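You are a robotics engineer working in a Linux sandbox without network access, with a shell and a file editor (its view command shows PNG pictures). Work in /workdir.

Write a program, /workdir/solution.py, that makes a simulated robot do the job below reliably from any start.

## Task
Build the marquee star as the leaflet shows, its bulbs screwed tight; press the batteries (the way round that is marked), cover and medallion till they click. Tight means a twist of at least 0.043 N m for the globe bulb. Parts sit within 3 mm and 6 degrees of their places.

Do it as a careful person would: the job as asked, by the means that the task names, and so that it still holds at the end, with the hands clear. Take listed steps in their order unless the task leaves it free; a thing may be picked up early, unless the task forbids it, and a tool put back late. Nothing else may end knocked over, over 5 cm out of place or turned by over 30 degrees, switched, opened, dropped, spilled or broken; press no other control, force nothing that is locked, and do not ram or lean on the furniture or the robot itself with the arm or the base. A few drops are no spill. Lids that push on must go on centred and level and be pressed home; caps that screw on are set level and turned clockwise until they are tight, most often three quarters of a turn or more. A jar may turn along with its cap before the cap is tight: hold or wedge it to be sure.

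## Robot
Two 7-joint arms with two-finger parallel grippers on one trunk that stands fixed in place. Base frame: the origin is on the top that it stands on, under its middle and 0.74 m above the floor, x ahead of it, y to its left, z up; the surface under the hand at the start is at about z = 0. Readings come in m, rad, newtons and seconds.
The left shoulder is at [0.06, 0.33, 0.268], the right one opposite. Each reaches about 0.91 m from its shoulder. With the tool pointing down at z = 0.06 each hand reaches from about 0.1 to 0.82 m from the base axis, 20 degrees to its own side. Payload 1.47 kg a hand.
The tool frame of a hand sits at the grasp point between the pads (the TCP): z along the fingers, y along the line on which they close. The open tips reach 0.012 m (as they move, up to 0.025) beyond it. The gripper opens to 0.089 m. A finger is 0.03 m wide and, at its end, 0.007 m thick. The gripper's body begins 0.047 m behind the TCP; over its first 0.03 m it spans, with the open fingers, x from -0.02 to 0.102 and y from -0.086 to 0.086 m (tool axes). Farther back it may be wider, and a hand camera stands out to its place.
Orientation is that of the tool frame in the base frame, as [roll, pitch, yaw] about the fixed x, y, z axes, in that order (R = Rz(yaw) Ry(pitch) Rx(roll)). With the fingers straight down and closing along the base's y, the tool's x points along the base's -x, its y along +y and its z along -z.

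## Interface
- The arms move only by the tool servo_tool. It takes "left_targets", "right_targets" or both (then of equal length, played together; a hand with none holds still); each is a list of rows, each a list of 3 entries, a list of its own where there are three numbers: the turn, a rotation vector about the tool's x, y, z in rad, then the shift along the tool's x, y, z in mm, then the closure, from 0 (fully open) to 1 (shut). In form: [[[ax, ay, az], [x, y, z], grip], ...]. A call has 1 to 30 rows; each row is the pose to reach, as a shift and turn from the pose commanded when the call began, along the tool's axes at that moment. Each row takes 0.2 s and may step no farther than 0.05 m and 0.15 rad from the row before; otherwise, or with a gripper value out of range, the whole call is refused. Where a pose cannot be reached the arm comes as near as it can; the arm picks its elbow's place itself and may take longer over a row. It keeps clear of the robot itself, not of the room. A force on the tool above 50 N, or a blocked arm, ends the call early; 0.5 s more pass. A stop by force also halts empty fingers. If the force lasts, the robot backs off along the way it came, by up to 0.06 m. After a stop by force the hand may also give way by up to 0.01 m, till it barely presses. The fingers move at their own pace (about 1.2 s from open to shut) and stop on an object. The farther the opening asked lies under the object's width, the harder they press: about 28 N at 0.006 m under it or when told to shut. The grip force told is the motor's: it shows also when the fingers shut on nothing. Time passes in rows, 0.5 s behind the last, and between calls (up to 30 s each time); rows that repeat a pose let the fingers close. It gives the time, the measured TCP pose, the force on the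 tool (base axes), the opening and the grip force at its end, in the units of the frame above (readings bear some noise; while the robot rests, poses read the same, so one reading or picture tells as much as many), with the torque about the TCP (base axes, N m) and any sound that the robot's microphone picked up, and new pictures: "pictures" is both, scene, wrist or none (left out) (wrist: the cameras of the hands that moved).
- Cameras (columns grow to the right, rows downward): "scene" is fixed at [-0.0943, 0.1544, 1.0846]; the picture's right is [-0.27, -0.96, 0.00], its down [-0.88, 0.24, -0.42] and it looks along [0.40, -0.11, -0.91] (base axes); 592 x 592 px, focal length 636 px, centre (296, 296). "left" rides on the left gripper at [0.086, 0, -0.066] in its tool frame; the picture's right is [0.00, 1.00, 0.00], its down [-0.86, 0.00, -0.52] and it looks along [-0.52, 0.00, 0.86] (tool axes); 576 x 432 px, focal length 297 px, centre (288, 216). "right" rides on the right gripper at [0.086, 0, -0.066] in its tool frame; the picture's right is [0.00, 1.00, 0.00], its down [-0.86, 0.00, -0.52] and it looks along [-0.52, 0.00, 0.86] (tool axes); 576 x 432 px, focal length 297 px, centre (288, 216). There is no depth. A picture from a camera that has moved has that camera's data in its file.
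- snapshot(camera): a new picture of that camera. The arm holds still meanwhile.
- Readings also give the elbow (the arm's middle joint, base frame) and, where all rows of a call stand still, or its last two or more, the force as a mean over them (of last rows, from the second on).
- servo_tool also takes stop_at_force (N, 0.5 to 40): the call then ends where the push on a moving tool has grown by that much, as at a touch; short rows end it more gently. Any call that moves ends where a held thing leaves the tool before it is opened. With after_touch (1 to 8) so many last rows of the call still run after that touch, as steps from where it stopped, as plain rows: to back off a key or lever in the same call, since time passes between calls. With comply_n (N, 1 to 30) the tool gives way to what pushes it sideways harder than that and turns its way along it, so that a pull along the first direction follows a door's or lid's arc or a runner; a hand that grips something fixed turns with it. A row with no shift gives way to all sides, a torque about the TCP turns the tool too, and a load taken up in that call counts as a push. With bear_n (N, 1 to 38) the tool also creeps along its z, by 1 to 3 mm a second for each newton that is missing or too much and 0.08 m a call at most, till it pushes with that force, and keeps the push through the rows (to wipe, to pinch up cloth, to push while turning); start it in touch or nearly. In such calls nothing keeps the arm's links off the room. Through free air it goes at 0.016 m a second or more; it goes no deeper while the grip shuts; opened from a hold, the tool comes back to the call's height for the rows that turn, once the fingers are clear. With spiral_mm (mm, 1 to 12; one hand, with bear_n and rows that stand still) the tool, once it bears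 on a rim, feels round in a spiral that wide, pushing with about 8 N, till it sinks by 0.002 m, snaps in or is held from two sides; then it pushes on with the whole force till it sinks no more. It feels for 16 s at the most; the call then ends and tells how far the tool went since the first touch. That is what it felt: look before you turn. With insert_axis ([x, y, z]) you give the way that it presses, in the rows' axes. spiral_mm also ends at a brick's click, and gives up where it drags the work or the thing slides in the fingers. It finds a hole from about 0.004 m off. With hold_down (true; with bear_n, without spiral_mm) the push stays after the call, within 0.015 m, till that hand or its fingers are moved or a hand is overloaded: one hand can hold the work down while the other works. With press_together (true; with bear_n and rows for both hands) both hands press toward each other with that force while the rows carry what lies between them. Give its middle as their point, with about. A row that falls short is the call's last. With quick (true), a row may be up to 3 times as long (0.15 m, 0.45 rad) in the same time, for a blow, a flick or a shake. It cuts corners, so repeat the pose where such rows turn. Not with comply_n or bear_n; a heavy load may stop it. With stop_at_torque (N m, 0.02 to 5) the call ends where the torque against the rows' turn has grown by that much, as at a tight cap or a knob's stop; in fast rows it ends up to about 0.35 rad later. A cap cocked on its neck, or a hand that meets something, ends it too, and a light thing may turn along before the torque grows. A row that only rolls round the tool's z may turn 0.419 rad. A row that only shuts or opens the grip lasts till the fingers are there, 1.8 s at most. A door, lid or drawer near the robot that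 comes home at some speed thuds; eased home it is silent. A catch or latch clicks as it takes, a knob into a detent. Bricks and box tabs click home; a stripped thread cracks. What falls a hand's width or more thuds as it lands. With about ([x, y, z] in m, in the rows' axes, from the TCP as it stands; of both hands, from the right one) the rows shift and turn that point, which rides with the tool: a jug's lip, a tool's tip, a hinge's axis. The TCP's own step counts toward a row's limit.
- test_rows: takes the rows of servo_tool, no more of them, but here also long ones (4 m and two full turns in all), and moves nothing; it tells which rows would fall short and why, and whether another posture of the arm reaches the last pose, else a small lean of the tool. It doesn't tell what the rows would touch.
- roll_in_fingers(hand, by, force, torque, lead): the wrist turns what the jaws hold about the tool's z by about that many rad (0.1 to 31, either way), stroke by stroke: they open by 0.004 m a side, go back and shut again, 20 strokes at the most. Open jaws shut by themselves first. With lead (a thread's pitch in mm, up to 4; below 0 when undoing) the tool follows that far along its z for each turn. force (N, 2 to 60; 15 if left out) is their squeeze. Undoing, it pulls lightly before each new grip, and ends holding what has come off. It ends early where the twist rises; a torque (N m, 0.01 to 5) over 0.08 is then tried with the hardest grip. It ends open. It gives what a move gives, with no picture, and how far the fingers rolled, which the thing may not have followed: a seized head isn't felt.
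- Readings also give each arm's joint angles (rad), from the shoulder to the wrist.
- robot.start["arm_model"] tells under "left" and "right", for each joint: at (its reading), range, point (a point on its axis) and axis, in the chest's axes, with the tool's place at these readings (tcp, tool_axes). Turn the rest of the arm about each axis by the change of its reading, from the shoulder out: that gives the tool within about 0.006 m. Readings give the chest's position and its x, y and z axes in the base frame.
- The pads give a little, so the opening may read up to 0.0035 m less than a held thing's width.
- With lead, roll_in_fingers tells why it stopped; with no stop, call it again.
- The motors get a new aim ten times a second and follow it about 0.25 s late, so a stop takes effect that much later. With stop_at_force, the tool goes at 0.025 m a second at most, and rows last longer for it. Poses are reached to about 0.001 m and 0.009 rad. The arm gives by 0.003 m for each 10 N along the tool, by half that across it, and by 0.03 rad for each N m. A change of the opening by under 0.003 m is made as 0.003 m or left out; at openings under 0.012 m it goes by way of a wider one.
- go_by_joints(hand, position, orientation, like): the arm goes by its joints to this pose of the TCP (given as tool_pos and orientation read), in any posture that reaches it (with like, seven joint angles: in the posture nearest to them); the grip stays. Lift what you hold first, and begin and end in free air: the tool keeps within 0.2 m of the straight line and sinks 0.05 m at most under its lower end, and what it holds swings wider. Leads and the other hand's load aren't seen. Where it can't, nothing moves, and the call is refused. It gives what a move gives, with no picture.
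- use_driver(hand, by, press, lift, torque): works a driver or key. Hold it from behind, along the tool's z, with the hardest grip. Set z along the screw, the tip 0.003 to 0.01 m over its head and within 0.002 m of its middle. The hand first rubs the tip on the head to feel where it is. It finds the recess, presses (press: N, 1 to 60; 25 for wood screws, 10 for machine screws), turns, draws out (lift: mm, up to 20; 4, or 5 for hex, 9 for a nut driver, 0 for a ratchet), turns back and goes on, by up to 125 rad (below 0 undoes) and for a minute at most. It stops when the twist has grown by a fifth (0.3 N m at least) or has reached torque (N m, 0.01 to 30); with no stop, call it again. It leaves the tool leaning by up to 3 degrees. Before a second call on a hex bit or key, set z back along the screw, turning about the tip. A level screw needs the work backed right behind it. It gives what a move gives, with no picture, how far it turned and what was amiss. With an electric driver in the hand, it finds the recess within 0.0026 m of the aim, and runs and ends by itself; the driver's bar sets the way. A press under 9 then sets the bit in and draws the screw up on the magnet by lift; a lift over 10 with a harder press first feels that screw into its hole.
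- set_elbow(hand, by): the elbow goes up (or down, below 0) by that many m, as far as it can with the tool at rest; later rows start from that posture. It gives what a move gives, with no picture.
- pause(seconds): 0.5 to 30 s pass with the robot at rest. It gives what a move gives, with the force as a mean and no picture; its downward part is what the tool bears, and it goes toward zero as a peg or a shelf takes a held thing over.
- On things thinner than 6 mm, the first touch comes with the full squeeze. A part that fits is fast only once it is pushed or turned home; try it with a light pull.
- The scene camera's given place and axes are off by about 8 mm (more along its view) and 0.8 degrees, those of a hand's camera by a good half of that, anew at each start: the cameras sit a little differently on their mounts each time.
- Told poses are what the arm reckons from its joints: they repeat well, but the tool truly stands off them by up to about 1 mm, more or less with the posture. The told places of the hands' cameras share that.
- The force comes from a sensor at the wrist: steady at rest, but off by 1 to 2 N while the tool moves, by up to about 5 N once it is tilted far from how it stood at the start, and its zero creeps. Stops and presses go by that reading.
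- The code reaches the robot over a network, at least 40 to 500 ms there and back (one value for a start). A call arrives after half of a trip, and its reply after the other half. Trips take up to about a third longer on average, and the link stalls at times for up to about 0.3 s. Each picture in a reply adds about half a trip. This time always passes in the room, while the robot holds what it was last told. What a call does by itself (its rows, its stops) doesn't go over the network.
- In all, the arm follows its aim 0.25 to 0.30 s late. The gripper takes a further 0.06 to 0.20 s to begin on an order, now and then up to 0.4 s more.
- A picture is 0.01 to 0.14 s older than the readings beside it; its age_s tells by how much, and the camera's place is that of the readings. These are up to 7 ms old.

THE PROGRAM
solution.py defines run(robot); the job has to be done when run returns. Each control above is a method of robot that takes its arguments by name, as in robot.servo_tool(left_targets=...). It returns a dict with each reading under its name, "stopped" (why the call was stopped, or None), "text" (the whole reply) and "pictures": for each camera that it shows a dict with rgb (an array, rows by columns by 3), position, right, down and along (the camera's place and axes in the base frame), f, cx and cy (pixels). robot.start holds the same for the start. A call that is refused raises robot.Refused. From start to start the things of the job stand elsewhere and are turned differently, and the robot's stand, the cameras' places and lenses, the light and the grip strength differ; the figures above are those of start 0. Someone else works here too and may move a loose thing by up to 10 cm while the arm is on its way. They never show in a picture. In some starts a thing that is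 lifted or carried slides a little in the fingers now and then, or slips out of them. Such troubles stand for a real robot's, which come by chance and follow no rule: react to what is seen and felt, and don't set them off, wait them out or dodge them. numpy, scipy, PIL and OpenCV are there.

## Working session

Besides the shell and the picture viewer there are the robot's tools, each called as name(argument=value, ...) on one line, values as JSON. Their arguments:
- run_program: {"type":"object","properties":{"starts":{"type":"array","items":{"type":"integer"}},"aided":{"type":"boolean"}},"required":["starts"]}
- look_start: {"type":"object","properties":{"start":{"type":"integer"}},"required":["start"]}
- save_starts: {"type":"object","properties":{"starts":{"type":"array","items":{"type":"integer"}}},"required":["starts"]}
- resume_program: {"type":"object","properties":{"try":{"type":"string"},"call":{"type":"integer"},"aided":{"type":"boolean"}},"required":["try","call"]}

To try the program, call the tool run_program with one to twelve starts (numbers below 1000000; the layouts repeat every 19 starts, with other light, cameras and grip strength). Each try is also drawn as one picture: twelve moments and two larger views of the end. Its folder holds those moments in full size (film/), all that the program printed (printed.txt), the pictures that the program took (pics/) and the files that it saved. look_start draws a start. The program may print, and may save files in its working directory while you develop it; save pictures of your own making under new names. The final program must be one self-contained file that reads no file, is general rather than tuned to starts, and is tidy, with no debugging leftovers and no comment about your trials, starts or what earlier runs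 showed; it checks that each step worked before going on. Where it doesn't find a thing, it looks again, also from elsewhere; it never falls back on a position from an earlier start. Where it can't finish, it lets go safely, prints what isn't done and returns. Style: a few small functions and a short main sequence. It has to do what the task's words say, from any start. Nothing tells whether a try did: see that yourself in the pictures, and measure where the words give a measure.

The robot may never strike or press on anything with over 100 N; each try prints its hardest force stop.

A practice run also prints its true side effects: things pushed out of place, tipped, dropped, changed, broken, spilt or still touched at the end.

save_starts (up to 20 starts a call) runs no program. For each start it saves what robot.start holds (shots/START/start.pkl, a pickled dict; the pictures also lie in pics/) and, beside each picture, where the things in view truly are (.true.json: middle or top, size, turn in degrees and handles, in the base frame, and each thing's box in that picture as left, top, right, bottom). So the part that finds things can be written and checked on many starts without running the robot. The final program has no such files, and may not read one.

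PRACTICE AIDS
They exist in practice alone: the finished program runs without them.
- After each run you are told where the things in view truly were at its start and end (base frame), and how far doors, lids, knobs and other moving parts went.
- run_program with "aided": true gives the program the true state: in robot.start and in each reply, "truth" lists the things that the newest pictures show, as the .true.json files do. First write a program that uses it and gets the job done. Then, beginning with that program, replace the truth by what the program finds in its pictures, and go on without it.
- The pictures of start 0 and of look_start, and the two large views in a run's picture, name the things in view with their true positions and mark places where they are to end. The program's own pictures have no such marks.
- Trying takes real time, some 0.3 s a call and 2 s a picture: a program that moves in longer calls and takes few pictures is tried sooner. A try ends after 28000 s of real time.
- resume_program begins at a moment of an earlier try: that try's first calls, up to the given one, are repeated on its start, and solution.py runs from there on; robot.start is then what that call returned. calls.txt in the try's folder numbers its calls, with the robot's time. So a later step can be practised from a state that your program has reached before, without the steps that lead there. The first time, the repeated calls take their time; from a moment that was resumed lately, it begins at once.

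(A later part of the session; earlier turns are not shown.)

```bash
cd /workdir && md5sum solution.py && wc -l src/*.py && cat src/a_geometry.py src/b_arm.py
```

```text
755809a817d085471fa7276984ccc266  solution.py
  137 src/a_geometry.py
  214 src/b_arm.py
  220 src/c_parts.py
  236 src/d_vision.py
  193 src/e_plan.py
  277 src/f_world.py
  252 src/g_handling.py
  198 src/h_job.py
 1727 total
"""Builds the marquee star: batteries, cover, face, five bulbs, medallion.

Lengths are in metres and angles in radians. A pose is a 4 x 4 matrix; most functions take stacks of them.
"""
from contextlib import suppress
from dataclasses import dataclass, field, replace
from itertools import islice, product

import cv2
import numpy as np
from numpy.linalg import inv, norm
from scipy import ndimage
from scipy.spatial import ConvexHull, KDTree
from scipy.spatial.distance import cdist
from scipy.spatial.transform import Rotation


class Setback(Exception):
    """A step did not work out; it may be tried again."""


# ---------------------------------------------------------------- geometry

def vectors(x=0.0, y=0.0, z=0.0):
    return np.stack(np.broadcast_arrays(x, y, z), -1).astype(float)


def frame(position=(0, 0, 0), rotvec=(0, 0, 0)):
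    position, rotvec = np.broadcast_arrays(np.asarray(position, float), np.asarray(rotvec, float))
    pose = np.zeros(position.shape[:-1] + (4, 4))
    pose[..., :3, :3] = Rotation.from_rotvec(np.array(rotvec).reshape(-1, 3)).as_matrix().reshape(pose[..., :3, :3].shape)
    pose[..., :3, 3] = position
    pose[..., 3, 3] = 1
    return pose


def shift(x=0.0, y=0.0, z=0.0):
    return frame(vectors(x, y, z))


def turn(x=0.0, y=0.0, z=0.0):
    return frame(rotvec=vectors(x, y, z))


def spot(pose):
    return pose[..., :3, 3]


def rotvec(pose):
    return Rotation.from_matrix(pose[..., :3, :3]).as_rotvec()


def heading(pose):
    return np.arctan2(pose[..., 1, 0], pose[..., 0, 0])


def slant(pose):
    """How far the pose's z is from pointing straight down."""
    return np.arccos(np.clip(-pose[..., 2, 2], -1, 1))


def apply(pose, points):
    return points @ np.swapaxes(pose[..., :3, :3], -1, -2) + pose[..., None, :3, 3]


def combine(*stacks):
    """Every product of one pose from each stack."""
    poses = np.eye(4)[None]
    for stack in stacks:
        poses = (poses[:, None] @ np.reshape(stack, (-1, 4, 4))).reshape(-1, 4, 4)
    return poses


def between(start, goal, count):
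    """Poses at even steps on the straight way to the goal."""
    step, parts = inv(start) @ goal, np.arange(1, count + 1)[:, None] / count
    return start @ frame(parts * spot(step), parts * rotvec(step))


def apart(pose, others, lever=0.03):
    """The distance between poses, with a turn counted at the end of a lever."""
    step = inv(pose) @ others
    return np.hypot(norm(spot(step), axis=-1), lever * norm(rotvec(step), axis=-1))


def unit(vector):
    return vector / np.maximum(norm(vector, axis=-1, keepdims=True), 1e-12)


def aimed(pose, direction):
    """The pose, turned the shortest way until its z has that direction."""
    local = direction @ pose[:3, :3]
    return pose @ frame(rotvec=unit(np.cross((0, 0, 1), local)) * np.arccos(np.clip(local[2], -1, 1)))


def level(pose, height):
    return shift(*spot(pose)[:2], height) @ turn(z=heading(pose))


def around(count):
    return np.arange(count) * 2 * np.pi / count


def ring(radius, z, count=24):
    return vectors(radius * np.cos(around(count)), radius * np.sin(around(count)), z)


def star(outer, inner, z):
    return ring(np.array([outer, inner] * 5), z, 10)


def rectangle(half_x, half_y, z):
    return vectors(half_x * np.array([1, -1, -1, 1]), half_y * np.array([1, 1, -1, -1]), z)


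def grid(x, y, z):
    return vectors(*np.meshgrid(x, y, z)).reshape(-1, 3)


def sheet(half_x, half_y, z, step=0.006):
    return grid(*(np.linspace(-half, half, int(2 * half / step) + 2) for half in (half_x, half_y)), z)


def sides(corners, step):
    """Points along a closed polygon, and its direction at each."""
    points, directions = [], []
    for start, end in zip(corners, np.roll(corners, -1, 0)):
        count = max(1, round(norm(end - start) / step))
        points.append(start + np.outer((np.arange(count) + 0.5) / count, end - start))
        directions.append(np.tile(unit(end - start), (count, 1)))
    return np.vstack(points), np.vstack(directions)


def spheres(points, radius=0.0):
    return np.c_[points, np.broadcast_to(radius, len(points))]


# ---------------------------------------------------------------- the robot

FULL_OPENING = 0.0887
DOWN = turn(y=np.pi)
CAMERA = frame((0.086, 0, -0.066), (0, -0.541, 0))
PARKED = np.array([0.45, 0.0, 0, 0.8, 0, 1.2, 0])
IN_FRONT = np.array([0.3, -0.2, 0, 2.0, 0, 1.35, 0])
LINK_RADII = np.array([.06, .06, .06, .06, .065, .065, .065, .07, .065, .06, .06, .06, .052, .055, .05, .06, .06])
UPPER_ARM = 6     # so many of these belong to the shoulder and the upper arm
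POST = np.vstack([spheres(np.vstack([ring(0.035, 0.02, 12), ring(0.02, 0.065, 8)]) - (0.01, 0, 0), 0.025),
                  spheres(sheet(0.097, 0.02, 0.098, 0.01) - (0.028, 0, 0), 0.009),
                  spheres(np.linspace((-0.015, 0, 0.12), (-0.17, 0, 0.85), 26), 0.035)])


def fingertip(opening):
    """How far the fingertips reach beyond the TCP; the fingers swing on a parallelogram."""
    return np.sqrt(0.055 ** 2 - (opening / 2 - 0.0089) ** 2) - 0.0297


def hand_boxes(opening):
    """The hand as boxes (lowest corner, highest corner) on its +y side; it is symmetric."""
    tip, pad = fingertip(opening), opening / 2
    return np.array([[(-.016, pad, tip - .02), (.016, pad + .008, tip)],
                     [(-.016, pad, tip - .036), (.016, pad + .014, tip - .02)],
                     [(-.018, pad, tip - .049), (.018, pad + .025, tip - .036)],
                     [(-.02, pad, tip - .1), (.02, pad + .04, tip - .049)],
                     [(-.03, -.055, -.077), (.04, .055, -.047)],
                     [(-.045, -.06, -.15), (.045, .06, -.077)],
                     [(0, -.025, -.105), (.105, .025, -.047)]])


def corners(boxes):
    both = np.concatenate([boxes, boxes * (1, -1, 1)])
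    return np.array([grid(*box.T) for box in both])


class Chain:
    """Kinematics of one arm."""

    def __init__(self, model, chest):
        self.zero = np.array(model["at"])
        self.limits = np.array(model["range"])
        self.points = apply(chest, np.array(model["point"]))
        self.axes = unit(np.array(model["axis"])) @ chest[:3, :3].T
        self.crosses = np.cross(np.eye(3), self.axes[:, None])
        self.tool = chest @ frame(model["tcp"], Rotation.from_matrix(np.array(model["tool_axes"]).T).as_rotvec())
        self.shoulder, self.roll_sense = self.points[0], np.sign(self.axes[6] @ self.tool[:3, 2])

    def forward(self, joints):
        """Tool poses, and a point on and the axis of each joint."""
        angles, poses = (joints - self.zero)[..., None, None], np.tile(np.eye(4), (len(joints), 7, 1, 1))
        bends = np.sin(angles) * self.crosses + (1 - np.cos(angles)) * (self.crosses @ self.crosses)
        poses[..., :3, :3] += bends
        poses[..., :3, 3:] = -bends @ self.points[..., None]
        for index in range(1, 7):
            poses[:, index] = poses[:, index - 1] @ poses[:, index]
        points, axes = ((poses[..., :3, :3] @ rays[..., None])[..., 0] for rays in (self.points, self.axes))
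        return poses[:, 6] @ self.tool, points + spot(poses), axes

    def solve(self, poses, seeds):
        """Joint angles near the seeds, and whether they reach the poses."""
        joints, low, high = seeds.copy(), self.limits[:, 0] + 0.06, self.limits[:, 1] - 0.06
        low[3], high[3] = 0.55, 3.07
        for damping in np.geomspace(3e-3, 1e-5, 22):
            tool, points, axes = self.forward(joints)
            error = np.c_[spot(poses) - spot(tool), 0.3 * (poses[:, :3, 2] - tool[:, :3, 2])]
            if abs(error).max(initial=0) < 1e-5:
                break
            jacobian = np.concatenate([np.cross(axes, spot(tool)[:, None] - points),
                                       0.3 * np.cross(axes, tool[:, None, :3, 2])], -1)
            square = jacobian.transpose(0, 2, 1) @ jacobian + damping * np.eye(6)
            step = (jacobian @ np.linalg.solve(square, error[..., None]))[..., 0]
            joints = np.clip(joints + step / np.maximum(1, abs(step).max(1, keepdims=True) / 0.5), low, high)
        roll = heading(inv(tool) @ poses) * self.roll_sense
        joints[:, 6] = (joints[:, 6] + roll + np.pi) % (2 * np.pi) - np.pi
        return joints, (norm(error, axis=1) < 1e-3) & (abs(joints[:, 6]) < high[6])

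    def seeds(self, poses, swivel, flip):
        """First guesses, with the elbow swung aside and the wrist flipped by those angles."""
        wrist = spot(poses @ shift(z=-0.25)) - self.shoulder
        joints = np.tile([swivel, -0.3, -swivel, 2.1, flip, 0.9 * np.cos(flip), 0], (len(poses), 1))
        joints[:, 0] += self.axes[0, 2] * np.arctan2(wrist[:, 1], wrist[:, 0])
        return joints

    def strain(self, joints):
        """A cost for postures that are near a joint's end, straight at the elbow or the wrist, or low at the elbow."""
        room = np.minimum(joints - self.limits[:, 0], self.limits[:, 1] - joints)
        room[:, 3] = np.minimum(room[:, 3], joints[:, 3] - 0.55)
        room[:, 5] = np.minimum(room[:, 5], np.maximum(0.12, 0.12 + 0.6 * joints[:, 5]))
        drop = 0.3 - (self.forward(joints)[1][:, 3, 2] - self.shoulder[2])
        return (np.maximum(0, 1 - room / 0.4) ** 2).sum(1) + 0.1 * joints[:, 2] ** 2 + 0.06 * joints[:, 4] ** 2 + drop

    def links(self, joints):
        """Centres of the spheres (LINK_RADII) that hold the shoulder's bulge, the links and the elbow's sides."""
        tool, points, axes = self.forward(joints)
        knots = np.stack([points[:, 0], points[:, 3], points[:, 5], spot(tool @ shift(z=-0.25)), points[:, 6]], 1)
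        place = np.array([0, .25, .5, .75, 1, 1.2, 1.4, 1.6, 1.8, 2, 3, 4, 3.6])
        line = np.maximum(0, 1 - abs(place[:, None] - np.arange(5))) @ knots
        bulge = line[:, :2] + 0.055 * self.axes[0, 2] * axes[:, 1:2]
        return np.concatenate([bulge, line, points[:, 3:4] + np.array([[-0.075], [0.075]]) * axes[:, 3:4]], 1)


class Arm:
    """One arm: its commands and its latest readings."""

    def __init__(self, robot, name):
        self.robot, self.name = robot, name
        chest = frame(robot.start["chest position"],
                      Rotation.from_matrix(np.array(robot.start["chest axes"]).T).as_rotvec())
        self.chain = Chain(robot.start["arm_model"][name], chest)
        column = np.linspace(self.chain.shoulder * (1, 1, 0), self.chain.shoulder, 9)
        self.pedestal = np.vstack([spheres(column, 0.055), spheres(ring(0.06, 0, 16) + column[0], 0.012)])
        self.mount, self.doubt = np.eye(4), 0.008
        self.load, self.gripped, self.hold = None, None, None
        self.barred, self.clicked = [], False
        self.read(robot.start)
        self.aim, self.opening = self.pose, self.width

    def read(self, reply):
        self.reply = reply
        self.pose = frame(reply[self.name + "_tool_pos"],
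                          Rotation.from_euler("xyz", reply[self.name + "_orientation"]).as_rotvec())
        self.joints = np.array(reply[self.name + "_joint angles"])
        self.width = reply[self.name + "_gripper_width"]
        self.force, self.twist = np.array(reply[self.name + "_wrist_force"]), reply[self.name + "_wrist_torque"][2]
        self.clicked |= "snap" in str(reply.get("heard"))

    def body(self, joints):
        hand = apply(self.chain.forward(joints[None])[0][0], vectors(z=(-0.13, -0.08, -0.03)))
        return np.vstack([self.pedestal, spheres(self.chain.links(joints[None])[0], LINK_RADII), spheres(hand, 0.1)])

    def rows(self, poses):
        closure = float(np.clip(1 - self.opening / FULL_OPENING, 0, 1))
        return {self.name + "_targets": [[list(rotvec(step)), list(spot(step) * 1000), closure]
                                         for step in inv(self.aim) @ poses]}

    def can_follow(self, poses):
        return "fall short" not in self.robot.test_rows(**self.rows(poses))["text"]

    def is_at(self, poses):
        return apart(self.aim, poses, 0.06) < 0.012

    def shuns(self, poses):
        """Whether the poses are like one that the arm could not get to."""
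        return np.any([apart(barred, poses, 0.1) < 0.03 for barred in self.barred], 0)

    def play(self, poses, **options):
        """Plays one row for each pose; returns why the rows were stopped, if they were."""
        self.read(self.robot.servo_tool(**self.rows(poses), **options))
        way = np.vstack([between(start, goal, 10) for start, goal in zip([self.aim, *poses], poses)])
        if "bear_n" in options:
            way = way @ shift(z=spot(inv(way[-1]) @ self.pose)[2])
        self.aim = way[apart(self.pose, way, 0.1).argmin()] if self.reply["stopped"] else way[-1]
        if apart(self.aim, self.pose, 0.15) > 0.005:
            self.aim = self.pose
        return self.reply["stopped"]

    def move(self, goal, pace=0.025, **options):
        step = inv(self.aim) @ goal
        count = max(norm(spot(step)) / pace, norm(rotvec(step)) / 0.12)
        return self.play(between(self.aim, goal, int(np.clip(np.ceil(count), 1, 30))), **options)

    def reach(self, goal, **options):
        for _ in range(2):
            if self.move(goal, **options):
                break
            if apart(goal, self.pose) < 0.004:
                return
            self.aim = self.pose
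        raise Setback(f"the {self.name} hand did not get there: {self.reply['stopped']}")

    def rise(self, height):
        """Goes straight up out of a touch, after which the commanded pose is known only roughly."""
        stopped = self.move(shift(z=height) @ self.aim)
        self.aim = self.pose
        if stopped:
            raise Setback(f"the {self.name} hand is caught: {stopped}")

    def set_opening(self, opening):
        if opening != self.opening:
            self.opening = opening
            self.play(self.aim[None])

    def swing(self, joints):
        """Goes to the posture by the joints; returns whether the robot found a way."""
        goal = self.chain.forward(joints[None])[0][0]
        try:
            self.read(self.robot.go_by_joints(hand=self.name, position=list(spot(goal)), like=list(joints),
                                              orientation=list(Rotation.from_matrix(goal[:3, :3]).as_euler("xyz"))))
        except self.robot.Refused:
            return False
        self.aim = self.pose if self.reply["stopped"] else goal
        if self.reply["stopped"]:
            raise Setback(f"the {self.name} arm was stopped: {self.reply['stopped']}")
        return True

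    def trace(self, joints):
        """Takes the tool in rows along the way to the posture; returns whether that could be done."""
        way = self.chain.forward(np.linspace(self.joints, joints, 181)[1:])[0]
        if not self.can_follow(way[5::6]):
            return False
        if any(self.play(rows, stop_at_force=8) for rows in np.split(way, 6)):
            raise Setback(f"the {self.name} arm was stopped: {self.reply['stopped']}")
        return True

    def holds(self):
        """Whether the thing that was picked up is still between the fingers."""
        return self.load is not None and self.width > 0.004

    def check_load(self):
        if not self.holds():
            raise Setback(f"the {self.load.kind.name} has left the fingers")
```

```bash
cd /workdir && cat src/c_parts.py src/d_vision.py
```

```text
# ---------------------------------------------------------------- the parts

@dataclass(eq=False)
class Kind:
    name: str
    solid: np.ndarray        # spheres that fill it
    probes: list             # (colour, whether it should show, points) groups that tell it; the first is its middle
    step: float              # how finely to search for it
    turns: np.ndarray        # the headings to try in a search
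    edges: object = None     # gives (points, directions, colour that is stronger inside) groups for an eye point
    twins: np.ndarray = field(default_factory=lambda: np.eye(4)[None])  # turns that leave its outline as it is
    marks: tuple = ()        # probes that tell the twins apart
    badge: tuple = ()        # a colour and its points, by which the mounted part marks the shell
    height: float = 0.0      # of its origin over what it rests on
    width: float = 0.0       # where it is gripped
    tips: float = 0.0        # how high the fingertips end there, in its own frame
    leeway: tuple = ()       # by how much a grip may be shifted along the tool's x and z and turned about them


RED, BLUE, YELLOW = np.array([(1, 0, 0), (0, 0, 1), (0, 0.65, -1)])
FIFTHS = turn(z=around(5))
SOCKETS = ring(0.072, 0, 5)
HOLES = np.array([(-.0665, .03, 0), (0, .03, 0), (.0665, .03, 0), (-.0333, -.03, 0), (.0333, -.03, 0)])
STANDS = frame(HOLES + (0, 0, 0.046), (0, np.pi, 0))
GLOBE = 0.02


def copies(points, places):
    return (points + places[:, None]).reshape(-1, 3)


def circle(radius, z, places=np.zeros((1, 3)), count=24):
    """Edge points of level circles; a negative radius makes holes."""
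    return copies(ring(abs(radius), z, count), places), np.tile(np.cross((0, 0, radius), ring(1, 0, count)), (len(places), 1))


def silhouette(points, eye, step=0.003):
    """The outline of the convex hull of the points as it is seen from the eye."""
    sight = unit(points.mean(0) - eye)
    across = unit(np.cross(sight, (0.3, 0.5, 0.1)))
    rays = (points - eye) / ((points - eye) @ sight)[:, None]
    return sides(points[ConvexHull(rays @ np.c_[across, np.cross(across, sight)]).vertices], step)


def shell_edges(eye):
    return [(*sides(star(0.1345, 0.0677, 0.042), 0.006), RED)]


def face_edges(eye):
    return [(*sides(star(0.125, 0.063, 0.0025), 0.006), BLUE), (*circle(-0.011, 0.0025, SOCKETS, 12), BLUE)]


def holder_edges(eye):
    return [(*sides(rectangle(0.095, 0.055, 0.019), 0.008), RED), (*circle(-0.0065, 0.019, HOLES, 12), RED)]


def cover_edges(eye):
    foot, along = sides(rectangle(0.029, 0.029, 0), 0.002)
    shown = (abs(foot[:, 1]) > 0.0285) & (eye[1] * np.sign(foot[:, 1]) > 0.06)
    return [(*sides(rectangle(0.0286, 0.0286, 0.016), 0.002), None), (foot[shown], along[shown], None)]


def medallion_edges(eye):
    points, along = circle(1, 0, count=40)
    facing = points @ unit(eye)
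    return [(points[shown] * radius + (0, 0, z), along[shown], inside) for radius, z, shown, inside
            in ((0.0207, 0, facing > 0.2, None), (0.0207, 0.0192, facing < 2, None), (0.0107, 0.0235, facing < 0.15, RED))]


def battery_edges(eye, blue=None, red=None, seam=None):
    bands = [apply(turn(y=np.pi / 2), ring(0.007, x)) for x in (-0.025, 0.0238, 0.0095)]
    points, along = silhouette(np.vstack(bands[:2]), eye)
    plus = points[:, 0] > 0.0095
    groups = [(points[~plus], along[~plus], blue), (points[plus], along[plus], red)]
    for band, inside in zip(bands, (None, None, seam)):
        outward = band * (0, 1, 1)
        shown = (unit(outward) * unit(eye - band)).sum(1) > 0.25
        groups.append((band[shown], np.cross((1, 0, 0), outward[shown]), inside))
    return groups


def wrapper_edges(eye):
    """The battery's edges by their changes of colour, so that its white lettering does not count."""
    return battery_edges(eye, (-0.3, -0.3, 1), (1, -1, 0), (1, 0, -1))


def globe_edges(eye):
    sight, sine = unit(eye), GLOBE / norm(eye)
    across = unit(np.cross(sight, (0.3, 0.5, 0.1)))
    limb = GLOBE * ring(np.sqrt(1 - sine ** 2), sine, 96) @ np.array([across, np.cross(sight, across), sight])
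    limb = limb[limb[:, 2] < 0.016]
    return [(limb, np.cross(sight, limb), None)]


def stem_edges(eye):
    stem, along = silhouette(np.vstack([ring(0.0054, 0.024), ring(0.0054, 0.0368), ring(0.003, 0.04)]), eye, 0.001)
    shown = beside_globe(stem, eye) & (stem[:, 2] > 0.0255)
    return [(stem[shown], along[shown], YELLOW)]


def bulb_edges(eye):
    return globe_edges(eye) + stem_edges(eye)


def beside_globe(points, eye):
    """Whether points, given from the globe's middle, are not behind it."""
    return (norm(np.cross(unit(points - eye), eye), axis=-1) > GLOBE + 0.001) | (points @ eye > 0)


def leaflet_plane(across, up):
    points = grid(0, across, up)
    return points + vectors(x=0.55 * points[:, 2])


LEAFLET = Kind(
    "leaflet",
    spheres(np.vstack([leaflet_plane(np.linspace(-.205, .205, 29), np.linspace(.005, .26, 20)),
                       grid(np.linspace(0.01, 0.19, 13), (-0.205, 0.205), 0),
                       grid(0.19, (-0.205, 0.205), np.linspace(0, 0.05, 5))]), 0.008),
    [("table", False, leaflet_plane((-0.02, 0.02), (0.02, 0.05))),
     ("white", True, leaflet_plane(np.linspace(-0.2, 0.2, 9), 0.007)),
     ("white", True, leaflet_plane((-0.203, 0.203), np.linspace(0.02, 0.25, 5))),
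     ("table", False, leaflet_plane(np.linspace(-0.18, 0.18, 4), (0.05, 0.15, 0.24))),
     ("table", True, grid(-0.012, np.linspace(-0.2, 0.2, 9), 0)),
     ("table", True, leaflet_plane((-0.225, 0.225), (0.0, 0.015)))],
    0.014, around(72))
SHELL = Kind(
    "shell",
    spheres(np.vstack([*(sides(star(0.133, 0.0665, z), 0.005)[0] for z in (0.041, 0.027, 0.013)),
                       star(0.1335, 0.066, 0.041), copies(ring(0.0085, 0.035, 10), SOCKETS),
                       copies(ring(0.0135, 0.027, 14), SOCKETS),
                       grid(np.linspace(-0.025, 0.025, 11), (-0.0277, 0.0277), 0.0203)]), 0.001),
    [("table", False, ring(0.05, 0.03, 10)),
     ("gold", True, sides(star(0.1305, 0.066, 0.042), 0.03)[0]),
     ("table", False, ring(0.12, 0.042, 5)),
     ("table", True, sides(star(0.155, 0.08, 0.042), 0.03)[0])],
    0.012, around(50)[:10], shell_edges, FIFTHS,
    marks=(("red", True, grid((-0.015, 0.015), (-0.0145, -0.012, -0.0095), 0.007)),))
FACE = Kind(
    "face",
    spheres(np.vstack([*(sides(star(0.125 * part, 0.063 * part, 0.002), 0.007)[0] for part in np.linspace(0.3, 1, 8)),
                       star(0.125, 0.063, 0.002), ring(0.013, 0.019, 12)])),
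    [("white", True, ring(0.035, 0.003, 8)),
     ("white", True, sides(star(0.112, 0.056, 0.003), 0.04)[0]),
     ("white", False, sides(star(0.14, 0.071, 0.003), 0.04)[0]),
     ("white", False, copies(ring(0.005, 0.002, 3), SOCKETS))],
    0.01, around(50)[:10], face_edges, FIFTHS, width=0.026, tips=0.005, leeway=(0.005, 0.003, 0, 0.26))
HOLDER = Kind(
    "holder", spheres(sheet(0.095, 0.055, 0.019)),
    [("wood", True, ring(0.018, 0.019, 6)),
     ("wood", True, sides(rectangle(0.089, 0.049, 0.019), 0.03)[0]),
     ("wood", False, sides(rectangle(0.106, 0.066, 0.012), 0.03)[0])],
    0.008, around(48)[:24], holder_edges, turn(z=around(2)),
    marks=(("wood", False, copies(ring(0.003, 0.019, 3), HOLES)),))
REST = Kind(
    "battery rest", spheres(sheet(0.035, 0.04, 0.004)),
    [("table", False, ring(0.02, 0.004, 6)),
     ("wood", True, grid((-.028, -.014, 0, .014, .028), (-.036, -.005, .005, .036), .004)),
     ("table", True, sides(rectangle(0.042, 0.047, 0.002), 0.02)[0])],
    0.007, around(24)[:12])
BATTERY = Kind(
    "battery", spheres(vectors(x=np.linspace(-0.018, 0.018, 7)), 0.007),
    [("blue", True, ring(0.003, 0.003, 4)),
     ("blue", True, grid(np.linspace(-0.021, 0.005, 5), (-0.0045, 0, 0.0045), 0.002)),
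     ("red", True, grid((0.012, 0.021), (-0.0045, 0.0045), 0.002)),
     ("blue", False, sides(rectangle(0.031, 0.011, 0), 0.01)[0])],
    0.003, around(36), battery_edges, badge=("red", grid((0.012, 0.021), (-0.0045, 0.0045), -0.002)),
    height=0.007, width=0.0138, tips=-0.0045, leeway=(0.003, 0.002, 0.22, 0))
COVER = Kind(
    "cover", spheres(np.vstack([sheet(0.029, 0.029, 0.016), sides(rectangle(0.029, 0.029, 0), 0.006)[0]])),
    [("dark", True, ring(0.015, 0.016, 6)),
     ("dark", True, sides(rectangle(0.025, 0.025, 0.016), 0.01)[0]),
     ("dark", True, rectangle(0.026, 0.026, 0.016)),
     ("dark", False, sides(rectangle(0.037, 0.037, 0.01), 0.012)[0])],
    0.005, around(32)[:8], cover_edges, turn(z=around(4)), width=0.0577, tips=0.005, leeway=(0.012, 0.003, 0, 0))
MEDALLION = Kind(
    "medallion", spheres(np.vstack([*(ring(0.021, z) for z in (0, 0.01, 0.02)), ring(0.011, 0.024, 12)])),
    [("blue", True, ring(0.017, 0.02, 12)),
     ("warm", True, ring(0.0075, 0.0235, 8)),
     ("blue", False, ring(0.031, 0.012, 12))],
    0.004, around(1), medallion_edges, width=0.0413, tips=0.005, leeway=(0.006, 0.005, 0, 0.26))
BULB = Kind(
    "bulb", spheres(vectors(z=(0, 0.021, 0.028, 0.035)), (GLOBE, 0.008, 0.006, 0.006)),
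    [("cream", True, ring(0.008, 0, 6)),
     ("cream", True, ring(0.016, 0, 12)),
     ("cream", False, ring(0.027, 0, 16))],
    0.005, around(1), bulb_edges, height=GLOBE, width=0.0393, tips=-0.01, leeway=(0.007, 0.004, 0.3, 0.4))
GLOBE_ALONE, STEM_ALONE = replace(BULB, edges=globe_edges), replace(BULB, edges=stem_edges)
WRAPPER = replace(BATTERY, edges=wrapper_edges)

# Where the parts lie in the shell before they are pressed or screwed home, in the order of the leaflet.
SEATS = {BATTERY: shift(x=(-0.015, 0.015), z=0.018) @ turn(z=-np.pi / 2),
         COVER: shift(z=(0.0102,)) @ turn(z=np.pi / 2),
         FACE: shift(z=(0.028,)),
         BULB: frame(SOCKETS + (0, 0, 0.0655), (0, np.pi, 0)),
         MEDALLION: shift(z=(0.033,))}


class Thing:
    """A thing in the room, with the parts that have been mounted on it."""

    def __init__(self, kind, pose):
        self.kind, self.pose = kind, pose
        self.shape, self.marks, self.parts = kind.solid, list(kind.marks), []

    def solid(self):
        return spheres(apply(self.pose, self.shape[:, :3]), self.shape[:, 3])

    def has_left(self, pose):
        return abs(self.solid() - Thing(self.kind, pose).solid()).max() > 0.005

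    def mount(self, kind, seat):
        self.parts.append((kind, seat))
        self.shape = np.vstack([self.shape, Thing(kind, seat).solid()])
        self.marks = [(kind.badge[0], True, apply(seat, kind.badge[1])) for seat in self.seats(kind) if kind.badge]

    def seats(self, kind):
        return [seat for mounted, seat in self.parts if mounted is kind]


# ---------------------------------------------------------------- seeing

def ramp(value, off, on):
    return np.clip((value - off) / (on - off), 0, 1)


def balanced(rgb):
    """The picture, scaled so that the green table top has one fixed colour."""
    image = rgb.astype(np.float32) + 4
    pixels = cv2.blur(image, (5, 5))[::4, ::4].reshape(-1, 3)
    green = (pixels[:, 1] > 1.12 * pixels[:, 0]) & (pixels[:, 1] > 1.05 * pixels[:, 2]) & (pixels[:, 1] > 33)
    table = np.median(pixels[green], 0) if green.mean() > 0.01 else np.float32((70, 91, 77))
    return image / table * np.float32((0.77, 1, 0.85))


def colours(image):
    """How light each pixel is, and how well it matches each named colour, from 0 to 1."""
    red, green, blue = cv2.split(cv2.GaussianBlur(image, (0, 0), 0.7))
    u, v, light = np.log(red / green), np.log(blue / green), np.maximum(red, green)
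    pale = ramp(u, -0.13, -0.06) * ramp(u, 0.17, 0.12)
    return {"light": light,
            "table": ramp(u, -0.1, -0.17) * ramp(v, 0.05, -0.03) * ramp(v, -0.5, -0.35),
            "white": pale * ramp(v, -0.18, -0.11) * ramp(v, 0.15, 0.08) * ramp(light, 1.0, 1.4),
            "cream": pale * ramp(v, -0.5, -0.38) * ramp(v, -0.07, -0.14) * ramp(light, 0.7, 1.0),
            "wood": ramp(u, 0.1, 0.16) * ramp(v, -0.62, -0.5) * ramp(v, -0.1, -0.18) * ramp(light, 0.95, 1.25),
            "gold": ramp(u, -0.1, 0.02) * ramp(v, -0.33, -0.5),
            "brass": ramp(v, -0.15, -1.3),
            "warm": ramp(u, -0.02, 0.06) * ramp(v, -0.1, -0.25),
            "dark": ramp(u, -0.15, -0.07) * ramp(v, -0.25, -0.12) * ramp(v, 0.2, 0.1) * ramp(light, 1.2, 0.95),
            "blue": ramp(v, 0.04, 0.13) * ramp(u, 0.4, 0.25) * ramp(light, 1.6, 1.25),
            "red": ramp(u, 0.35, 0.6) * ramp(v, -0.45, -0.25)}


class View:
    """A hand camera's picture, with the pixels that the robot itself or the leaflet covers."""

    def __init__(self, picture, arm):
        axes = np.array([picture["right"], picture["down"], picture["along"]]).T
        self.told = frame(picture["position"], Rotation.from_matrix(axes).as_rotvec())
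        self.arm, self.tool = arm, arm.pose
        self.focal, self.centre = picture["f"], np.array([picture["cx"], picture["cy"]]) - 0.5
        self.image = balanced(picture["rgb"])
        self.colours = colours(self.image)
        self.open = np.zeros(self.image.shape[:2], np.uint8)
        self.open[2:-2, 2:-2] = 1
        fingers = hand_boxes(arm.width)[:4] + arm.doubt * np.array([[-1], [1]])
        for box in corners(fingers):
            self.hide(apply(self.tool, box))

    @property
    def camera(self):
        return self.told @ self.arm.mount

    def pixels(self, local):
        """Where points that are given in the camera's frame lie in the picture."""
        return local[..., :2] / np.maximum(local[..., 2:], 0.005) * self.focal + self.centre

    def hide(self, points):
        outline = cv2.convexHull(self.pixels(apply(inv(self.camera), points)).clip(-9e3, 9e3).astype(np.int32))
        cv2.fillConvexPoly(self.open, outline, 0)

    def hide_spheres(self, balls):
        local = apply(inv(self.camera), balls[:, :3])
        for centre, pixel, radius in zip(local, self.pixels(local), balls[:, 3]):
            if centre[2] > radius + 0.01 and abs(pixel).max() < 2000:
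                size = self.focal * radius / centre[2] * (norm(centre) / centre[2]) ** 0.5
                cv2.circle(self.open, (round(pixel[0]), round(pixel[1])), round(size), 0, -1)

    def index(self, pixels):
        height, width = self.open.shape
        return np.clip(pixels[..., 1] + 0.5, 0, height - 1).astype(int), np.clip(pixels[..., 0] + 0.5, 0, width - 1).astype(int)

    def probe(self, colour, points):
        """The colour's strength at points of the room, and the weight of each: 0 where it can't be seen."""
        local = (points - spot(self.camera)) @ self.camera[:3, :3]
        index = self.index(self.pixels(local))
        return self.colours[colour][index], self.open[index] * (0.2 / np.maximum(local[..., 2], 0.1)) ** 2

    def edges(self, kind, pose, reach):
        """Finds a model's edges (posed in the camera's frame): model points, pixels found and edge normals."""
        found, steps = [], np.arange(-reach - 2, reach + 2.1, 0.5)
        for points, directions, inside in kind.edges(spot(inv(pose))):
            pixels = self.pixels(apply(pose, points))
            along = unit(self.pixels(apply(pose, points + 1e-4 * unit(directions))) - pixels)
            normals = np.c_[-along[:, 1], along[:, 0]]
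            strips = (pixels[:, None, None] + normals[:, None, None] * steps[:, None]
                      + along[:, None, None] * np.array([-1, 0, 1])[:, None, None])
            profiles = np.stack([ndimage.map_coordinates(channel, [strips[..., 1], strips[..., 0]], order=1).mean(1)
                                 for channel in cv2.split(self.image)], -1)
            slopes = -2 * ndimage.gaussian_filter1d(profiles, 1.2, axis=1, order=1)
            strength = norm(slopes, axis=2) / 1.7 if inside is None else slopes @ inside
            rows, peak = np.arange(len(points)), (strength * np.exp(-(steps / reach) ** 2 / 2))[:, 3:-3].argmax(1) + 3
            peak = peak + (strength[rows, peak + 1] > strength[rows, peak]) - (strength[rows, peak - 1] > strength[rows, peak])
            before, top, after = (strength[rows, peak + k] for k in (-1, 0, 1))
            offsets = steps[peak] + 0.25 * np.clip((before - after) / np.minimum(before - 2 * top + after, -1e-6), -1, 1)
            edge = pixels + normals * offsets[:, None]
            shown = (self.open[self.index(pixels)] & self.open[self.index(edge)]) > 0
            edge[(top < 0.035) | (top < before) | (top < after)] = np.nan
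            found.append((points[shown], edge[shown], normals[shown]))
        return [np.vstack(part) for part in zip(*found)]


HEIGHTS = np.linspace(-1, 1, 10000)
DIRECTIONS = vectors(*np.sqrt(1 - HEIGHTS ** 2) * [f(2.39996 * np.arange(10000)) for f in (np.cos, np.sin)], HEIGHTS)


def share(views, colour, points):
    """The colour's strength at the points over all views; 0.5 where no view shows them."""
    strength, weight = np.swapaxes([view.probe(colour, points) for view in views], 0, 1)
    return ((strength * weight).sum(0) + 0.005) / (weight.sum(0) + 0.01)


def likeness(views, probes, poses):
    """How well the pictures match the probes at each pose, from 0 to 1."""
    total = 1.0
    for colour, present, points in probes:
        strength = share(views, colour, apply(poses, points)).mean(-1)
        total = total * (0.05 + 0.95 * (strength if present else 1 - strength))
    return total ** (1 / len(probes))


def nudged(pose, axes, change):
    """The pose after shifts and turns (six numbers) along the given axes, about its own origin."""
    pivot = frame(spot(pose), rotvec(axes))
    return pivot @ frame(change[..., :3], change[..., 3:6]) @ inv(pivot) @ pose


def settle(views, probes, pose, spread, axes=np.eye(4)):
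    """Climbs to the nearby pose that matches the probes best; returns it and its likeness."""
    random, spread = np.random.default_rng(0), np.asarray(spread, float)
    middle, width = np.zeros(6), np.ones(6)
    for _ in range(6):
        trials = np.vstack([middle, middle + width * random.normal(size=(300, 6))]) * (spread > 0)
        scores = likeness(views, probes, nudged(pose, axes, trials * spread))
        best = trials[np.argsort(0.004 * (trials ** 2).sum(1) - scores)[:30]]
        middle, width = best.mean(0), best.std(0) + 0.03
    pose = nudged(pose, axes, middle * spread)
    return pose, likeness(views, probes, pose)


def search(views, kind, places, count=1, taken=()):
    """The best poses of a kind of thing over the places, apart from each other and the taken spots, with their likeness."""
    middle = likeness(views, kind.probes[:1], frame(places))
    poses = combine(frame(places[np.argsort(-middle)[:np.clip((middle > 0.55).sum(), 1, 2500)]]), turn(z=kind.turns))
    scores = np.concatenate([likeness(views, kind.probes, part) for part in np.array_split(poses, len(poses) // 4000 + 1)])
    spread = (kind.step, kind.step, 0, 0, 0, np.diff(kind.turns).max(initial=0) / 2)
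    found = []
    while len(found) < count + 2 and scores.max() > 0.3:
        start = poses[scores.argmax()]
        pose, score = settle(views, kind.probes, start, spread)
        if all(norm(spot(pose) - other) > 0.025 for other in (*taken, *(spot(other) for other, _ in found))):
            found.append((pose, score))
        scores[cdist(spot(poses), [spot(start), spot(pose)]).min(1) < 0.02] = 0
    return sorted(found, key=lambda entry: -entry[1])


def fit_edges(views, kind, posed, spread, reaches):
    """Finds the unknowns for which the model, posed(unknowns) in each camera's frame, lies on the edges.

    Returns them and the share of the edge points in sight that agree.
    """
    spread = np.asarray(spread, float)
    unknowns = np.zeros(len(spread))
    for reach in reaches:
        found = [view.edges(kind, pose, reach) for view, pose in zip(views, posed(unknowns * spread))]

        def misses(values):
            return np.nan_to_num(np.concatenate([((view.pixels(apply(pose, points)) - pixels) * normals).sum(1)
                                                 for view, pose, (points, pixels, normals)
                                                 in zip(views, posed(values * spread), found)]), nan=99)

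        miss = misses(unknowns)
        slopes = np.array([misses(unknowns + 0.01 * step) - miss for step in np.eye(len(spread))]).T / 0.01
        step = np.zeros(len(spread))
        for _ in range(5):
            weighted = slopes.T / (1 + ((miss + slopes @ step) / (0.25 * reach)) ** 2) ** 2 / 0.7 ** 2
            step = -np.linalg.solve(weighted @ slopes + np.eye(len(spread)), weighted @ miss + unknowns)
        unknowns = unknowns + step
    return unknowns * spread, (abs(misses(unknowns)) < 1).sum() / max(len(miss), 25)


def refine(views, kind, pose, spread, axes=np.eye(4), reaches=(7, 5, 3, 2, 2)):
    change, support = fit_edges(views, kind, lambda change: [inv(view.camera) @ nudged(pose, axes, change) for view in views],
                                spread, reaches)
    return nudged(pose, axes, change), support


def pointing(position, direction):
    """A bulb's pose: z along its stem, y level."""
    return frame(position) @ turn(z=np.arctan2(direction[1], direction[0])) @ turn(y=np.arccos(np.clip(direction[2], -1, 1)))


def open_ends(views, pose):
    """Positive if the cover's x runs through its open ends: only a skirt is much darker at its foot than the table."""
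    evidence = 0.0
    for side, sign in zip(pose @ turn(z=around(4)), (1, -1, 1, -1)):
        lines = apply(side @ shift(z=(-0.004, 0.0035, 0.01)), grid(0.029, np.linspace(-0.02, 0.02, 21), 0))
        for view in views:
            facing = unit(spot(view.camera) - lines[1, 10]) @ side[:3, 0]
            light, weight = view.probe("light", lines)
            dip = np.log(light[1] ** 2 / light[0] / light[2])
            evidence += sign * max(0, facing - 0.2) * ((dip + 0.45) * weight.min(0)).mean()
    return evidence


def trim_stem(views, pose):
    return refine(views, BULB, pose, (0.0005, 0.0005, 0.0005, 0.05, 0.05, 0), pose, (6, 4, 3, 2))[0]


def find_stem(views, pose, directions, bias):
    """The bulb's pose with its stem along the direction in which the pictures best show a brass outline."""
    depths = np.r_[np.tile(np.linspace(0.026, 0.034, 6), 2), [0.035] * 7][:, None]
    angles = np.r_[[-1] * 6, [1] * 6, np.linspace(-0.75, 0.75, 7)][:, None] * np.pi / 2
    axis, total, weights = directions[:, None] * depths, 0.0, 0.01
    for view in views:
        eye = spot(view.camera) - spot(pose)
        sight = unit(eye - axis)
        side = unit(np.cross(directions[:, None], sight))
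        outward = np.cos(angles) * np.cross(sight, side) + np.sin(angles) * side
        gap = max(0.001, 1.5 * norm(eye) / view.focal)
        inner, weight = view.probe("brass", spot(pose) + axis + (0.0054 - gap) * outward)
        outer, _ = view.probe("brass", spot(pose) + axis + (0.0054 + gap) * outward)
        shown = beside_globe(axis + 0.0054 * outward, eye)
        total = total + ((np.minimum(inner - outer, 0.5) - 0.05) * weight * shown).mean(1)
        weights += weight.max()
    return trim_stem(views, aimed(pose, directions[np.argmax(total / weights + bias)]))


def held_stem(view, pose):
    """The pose of a bulb in the fingers: as expected, unless its stem shows better in another direction."""
    near = DIRECTIONS[DIRECTIONS @ pose[:3, 2] > 0.6]
    found = find_stem([view], pose, near, -0.25 * norm(near - pose[:3, 2], axis=1))
    before, now = (refine([view], STEM_ALONE, guess, (0, 0, 0, 0.05, 0.05, 0), guess, (6, 4, 3, 2))[1] for guess in (pose, found))
    return found if now > before + 0.05 else trim_stem([view], pose)
```

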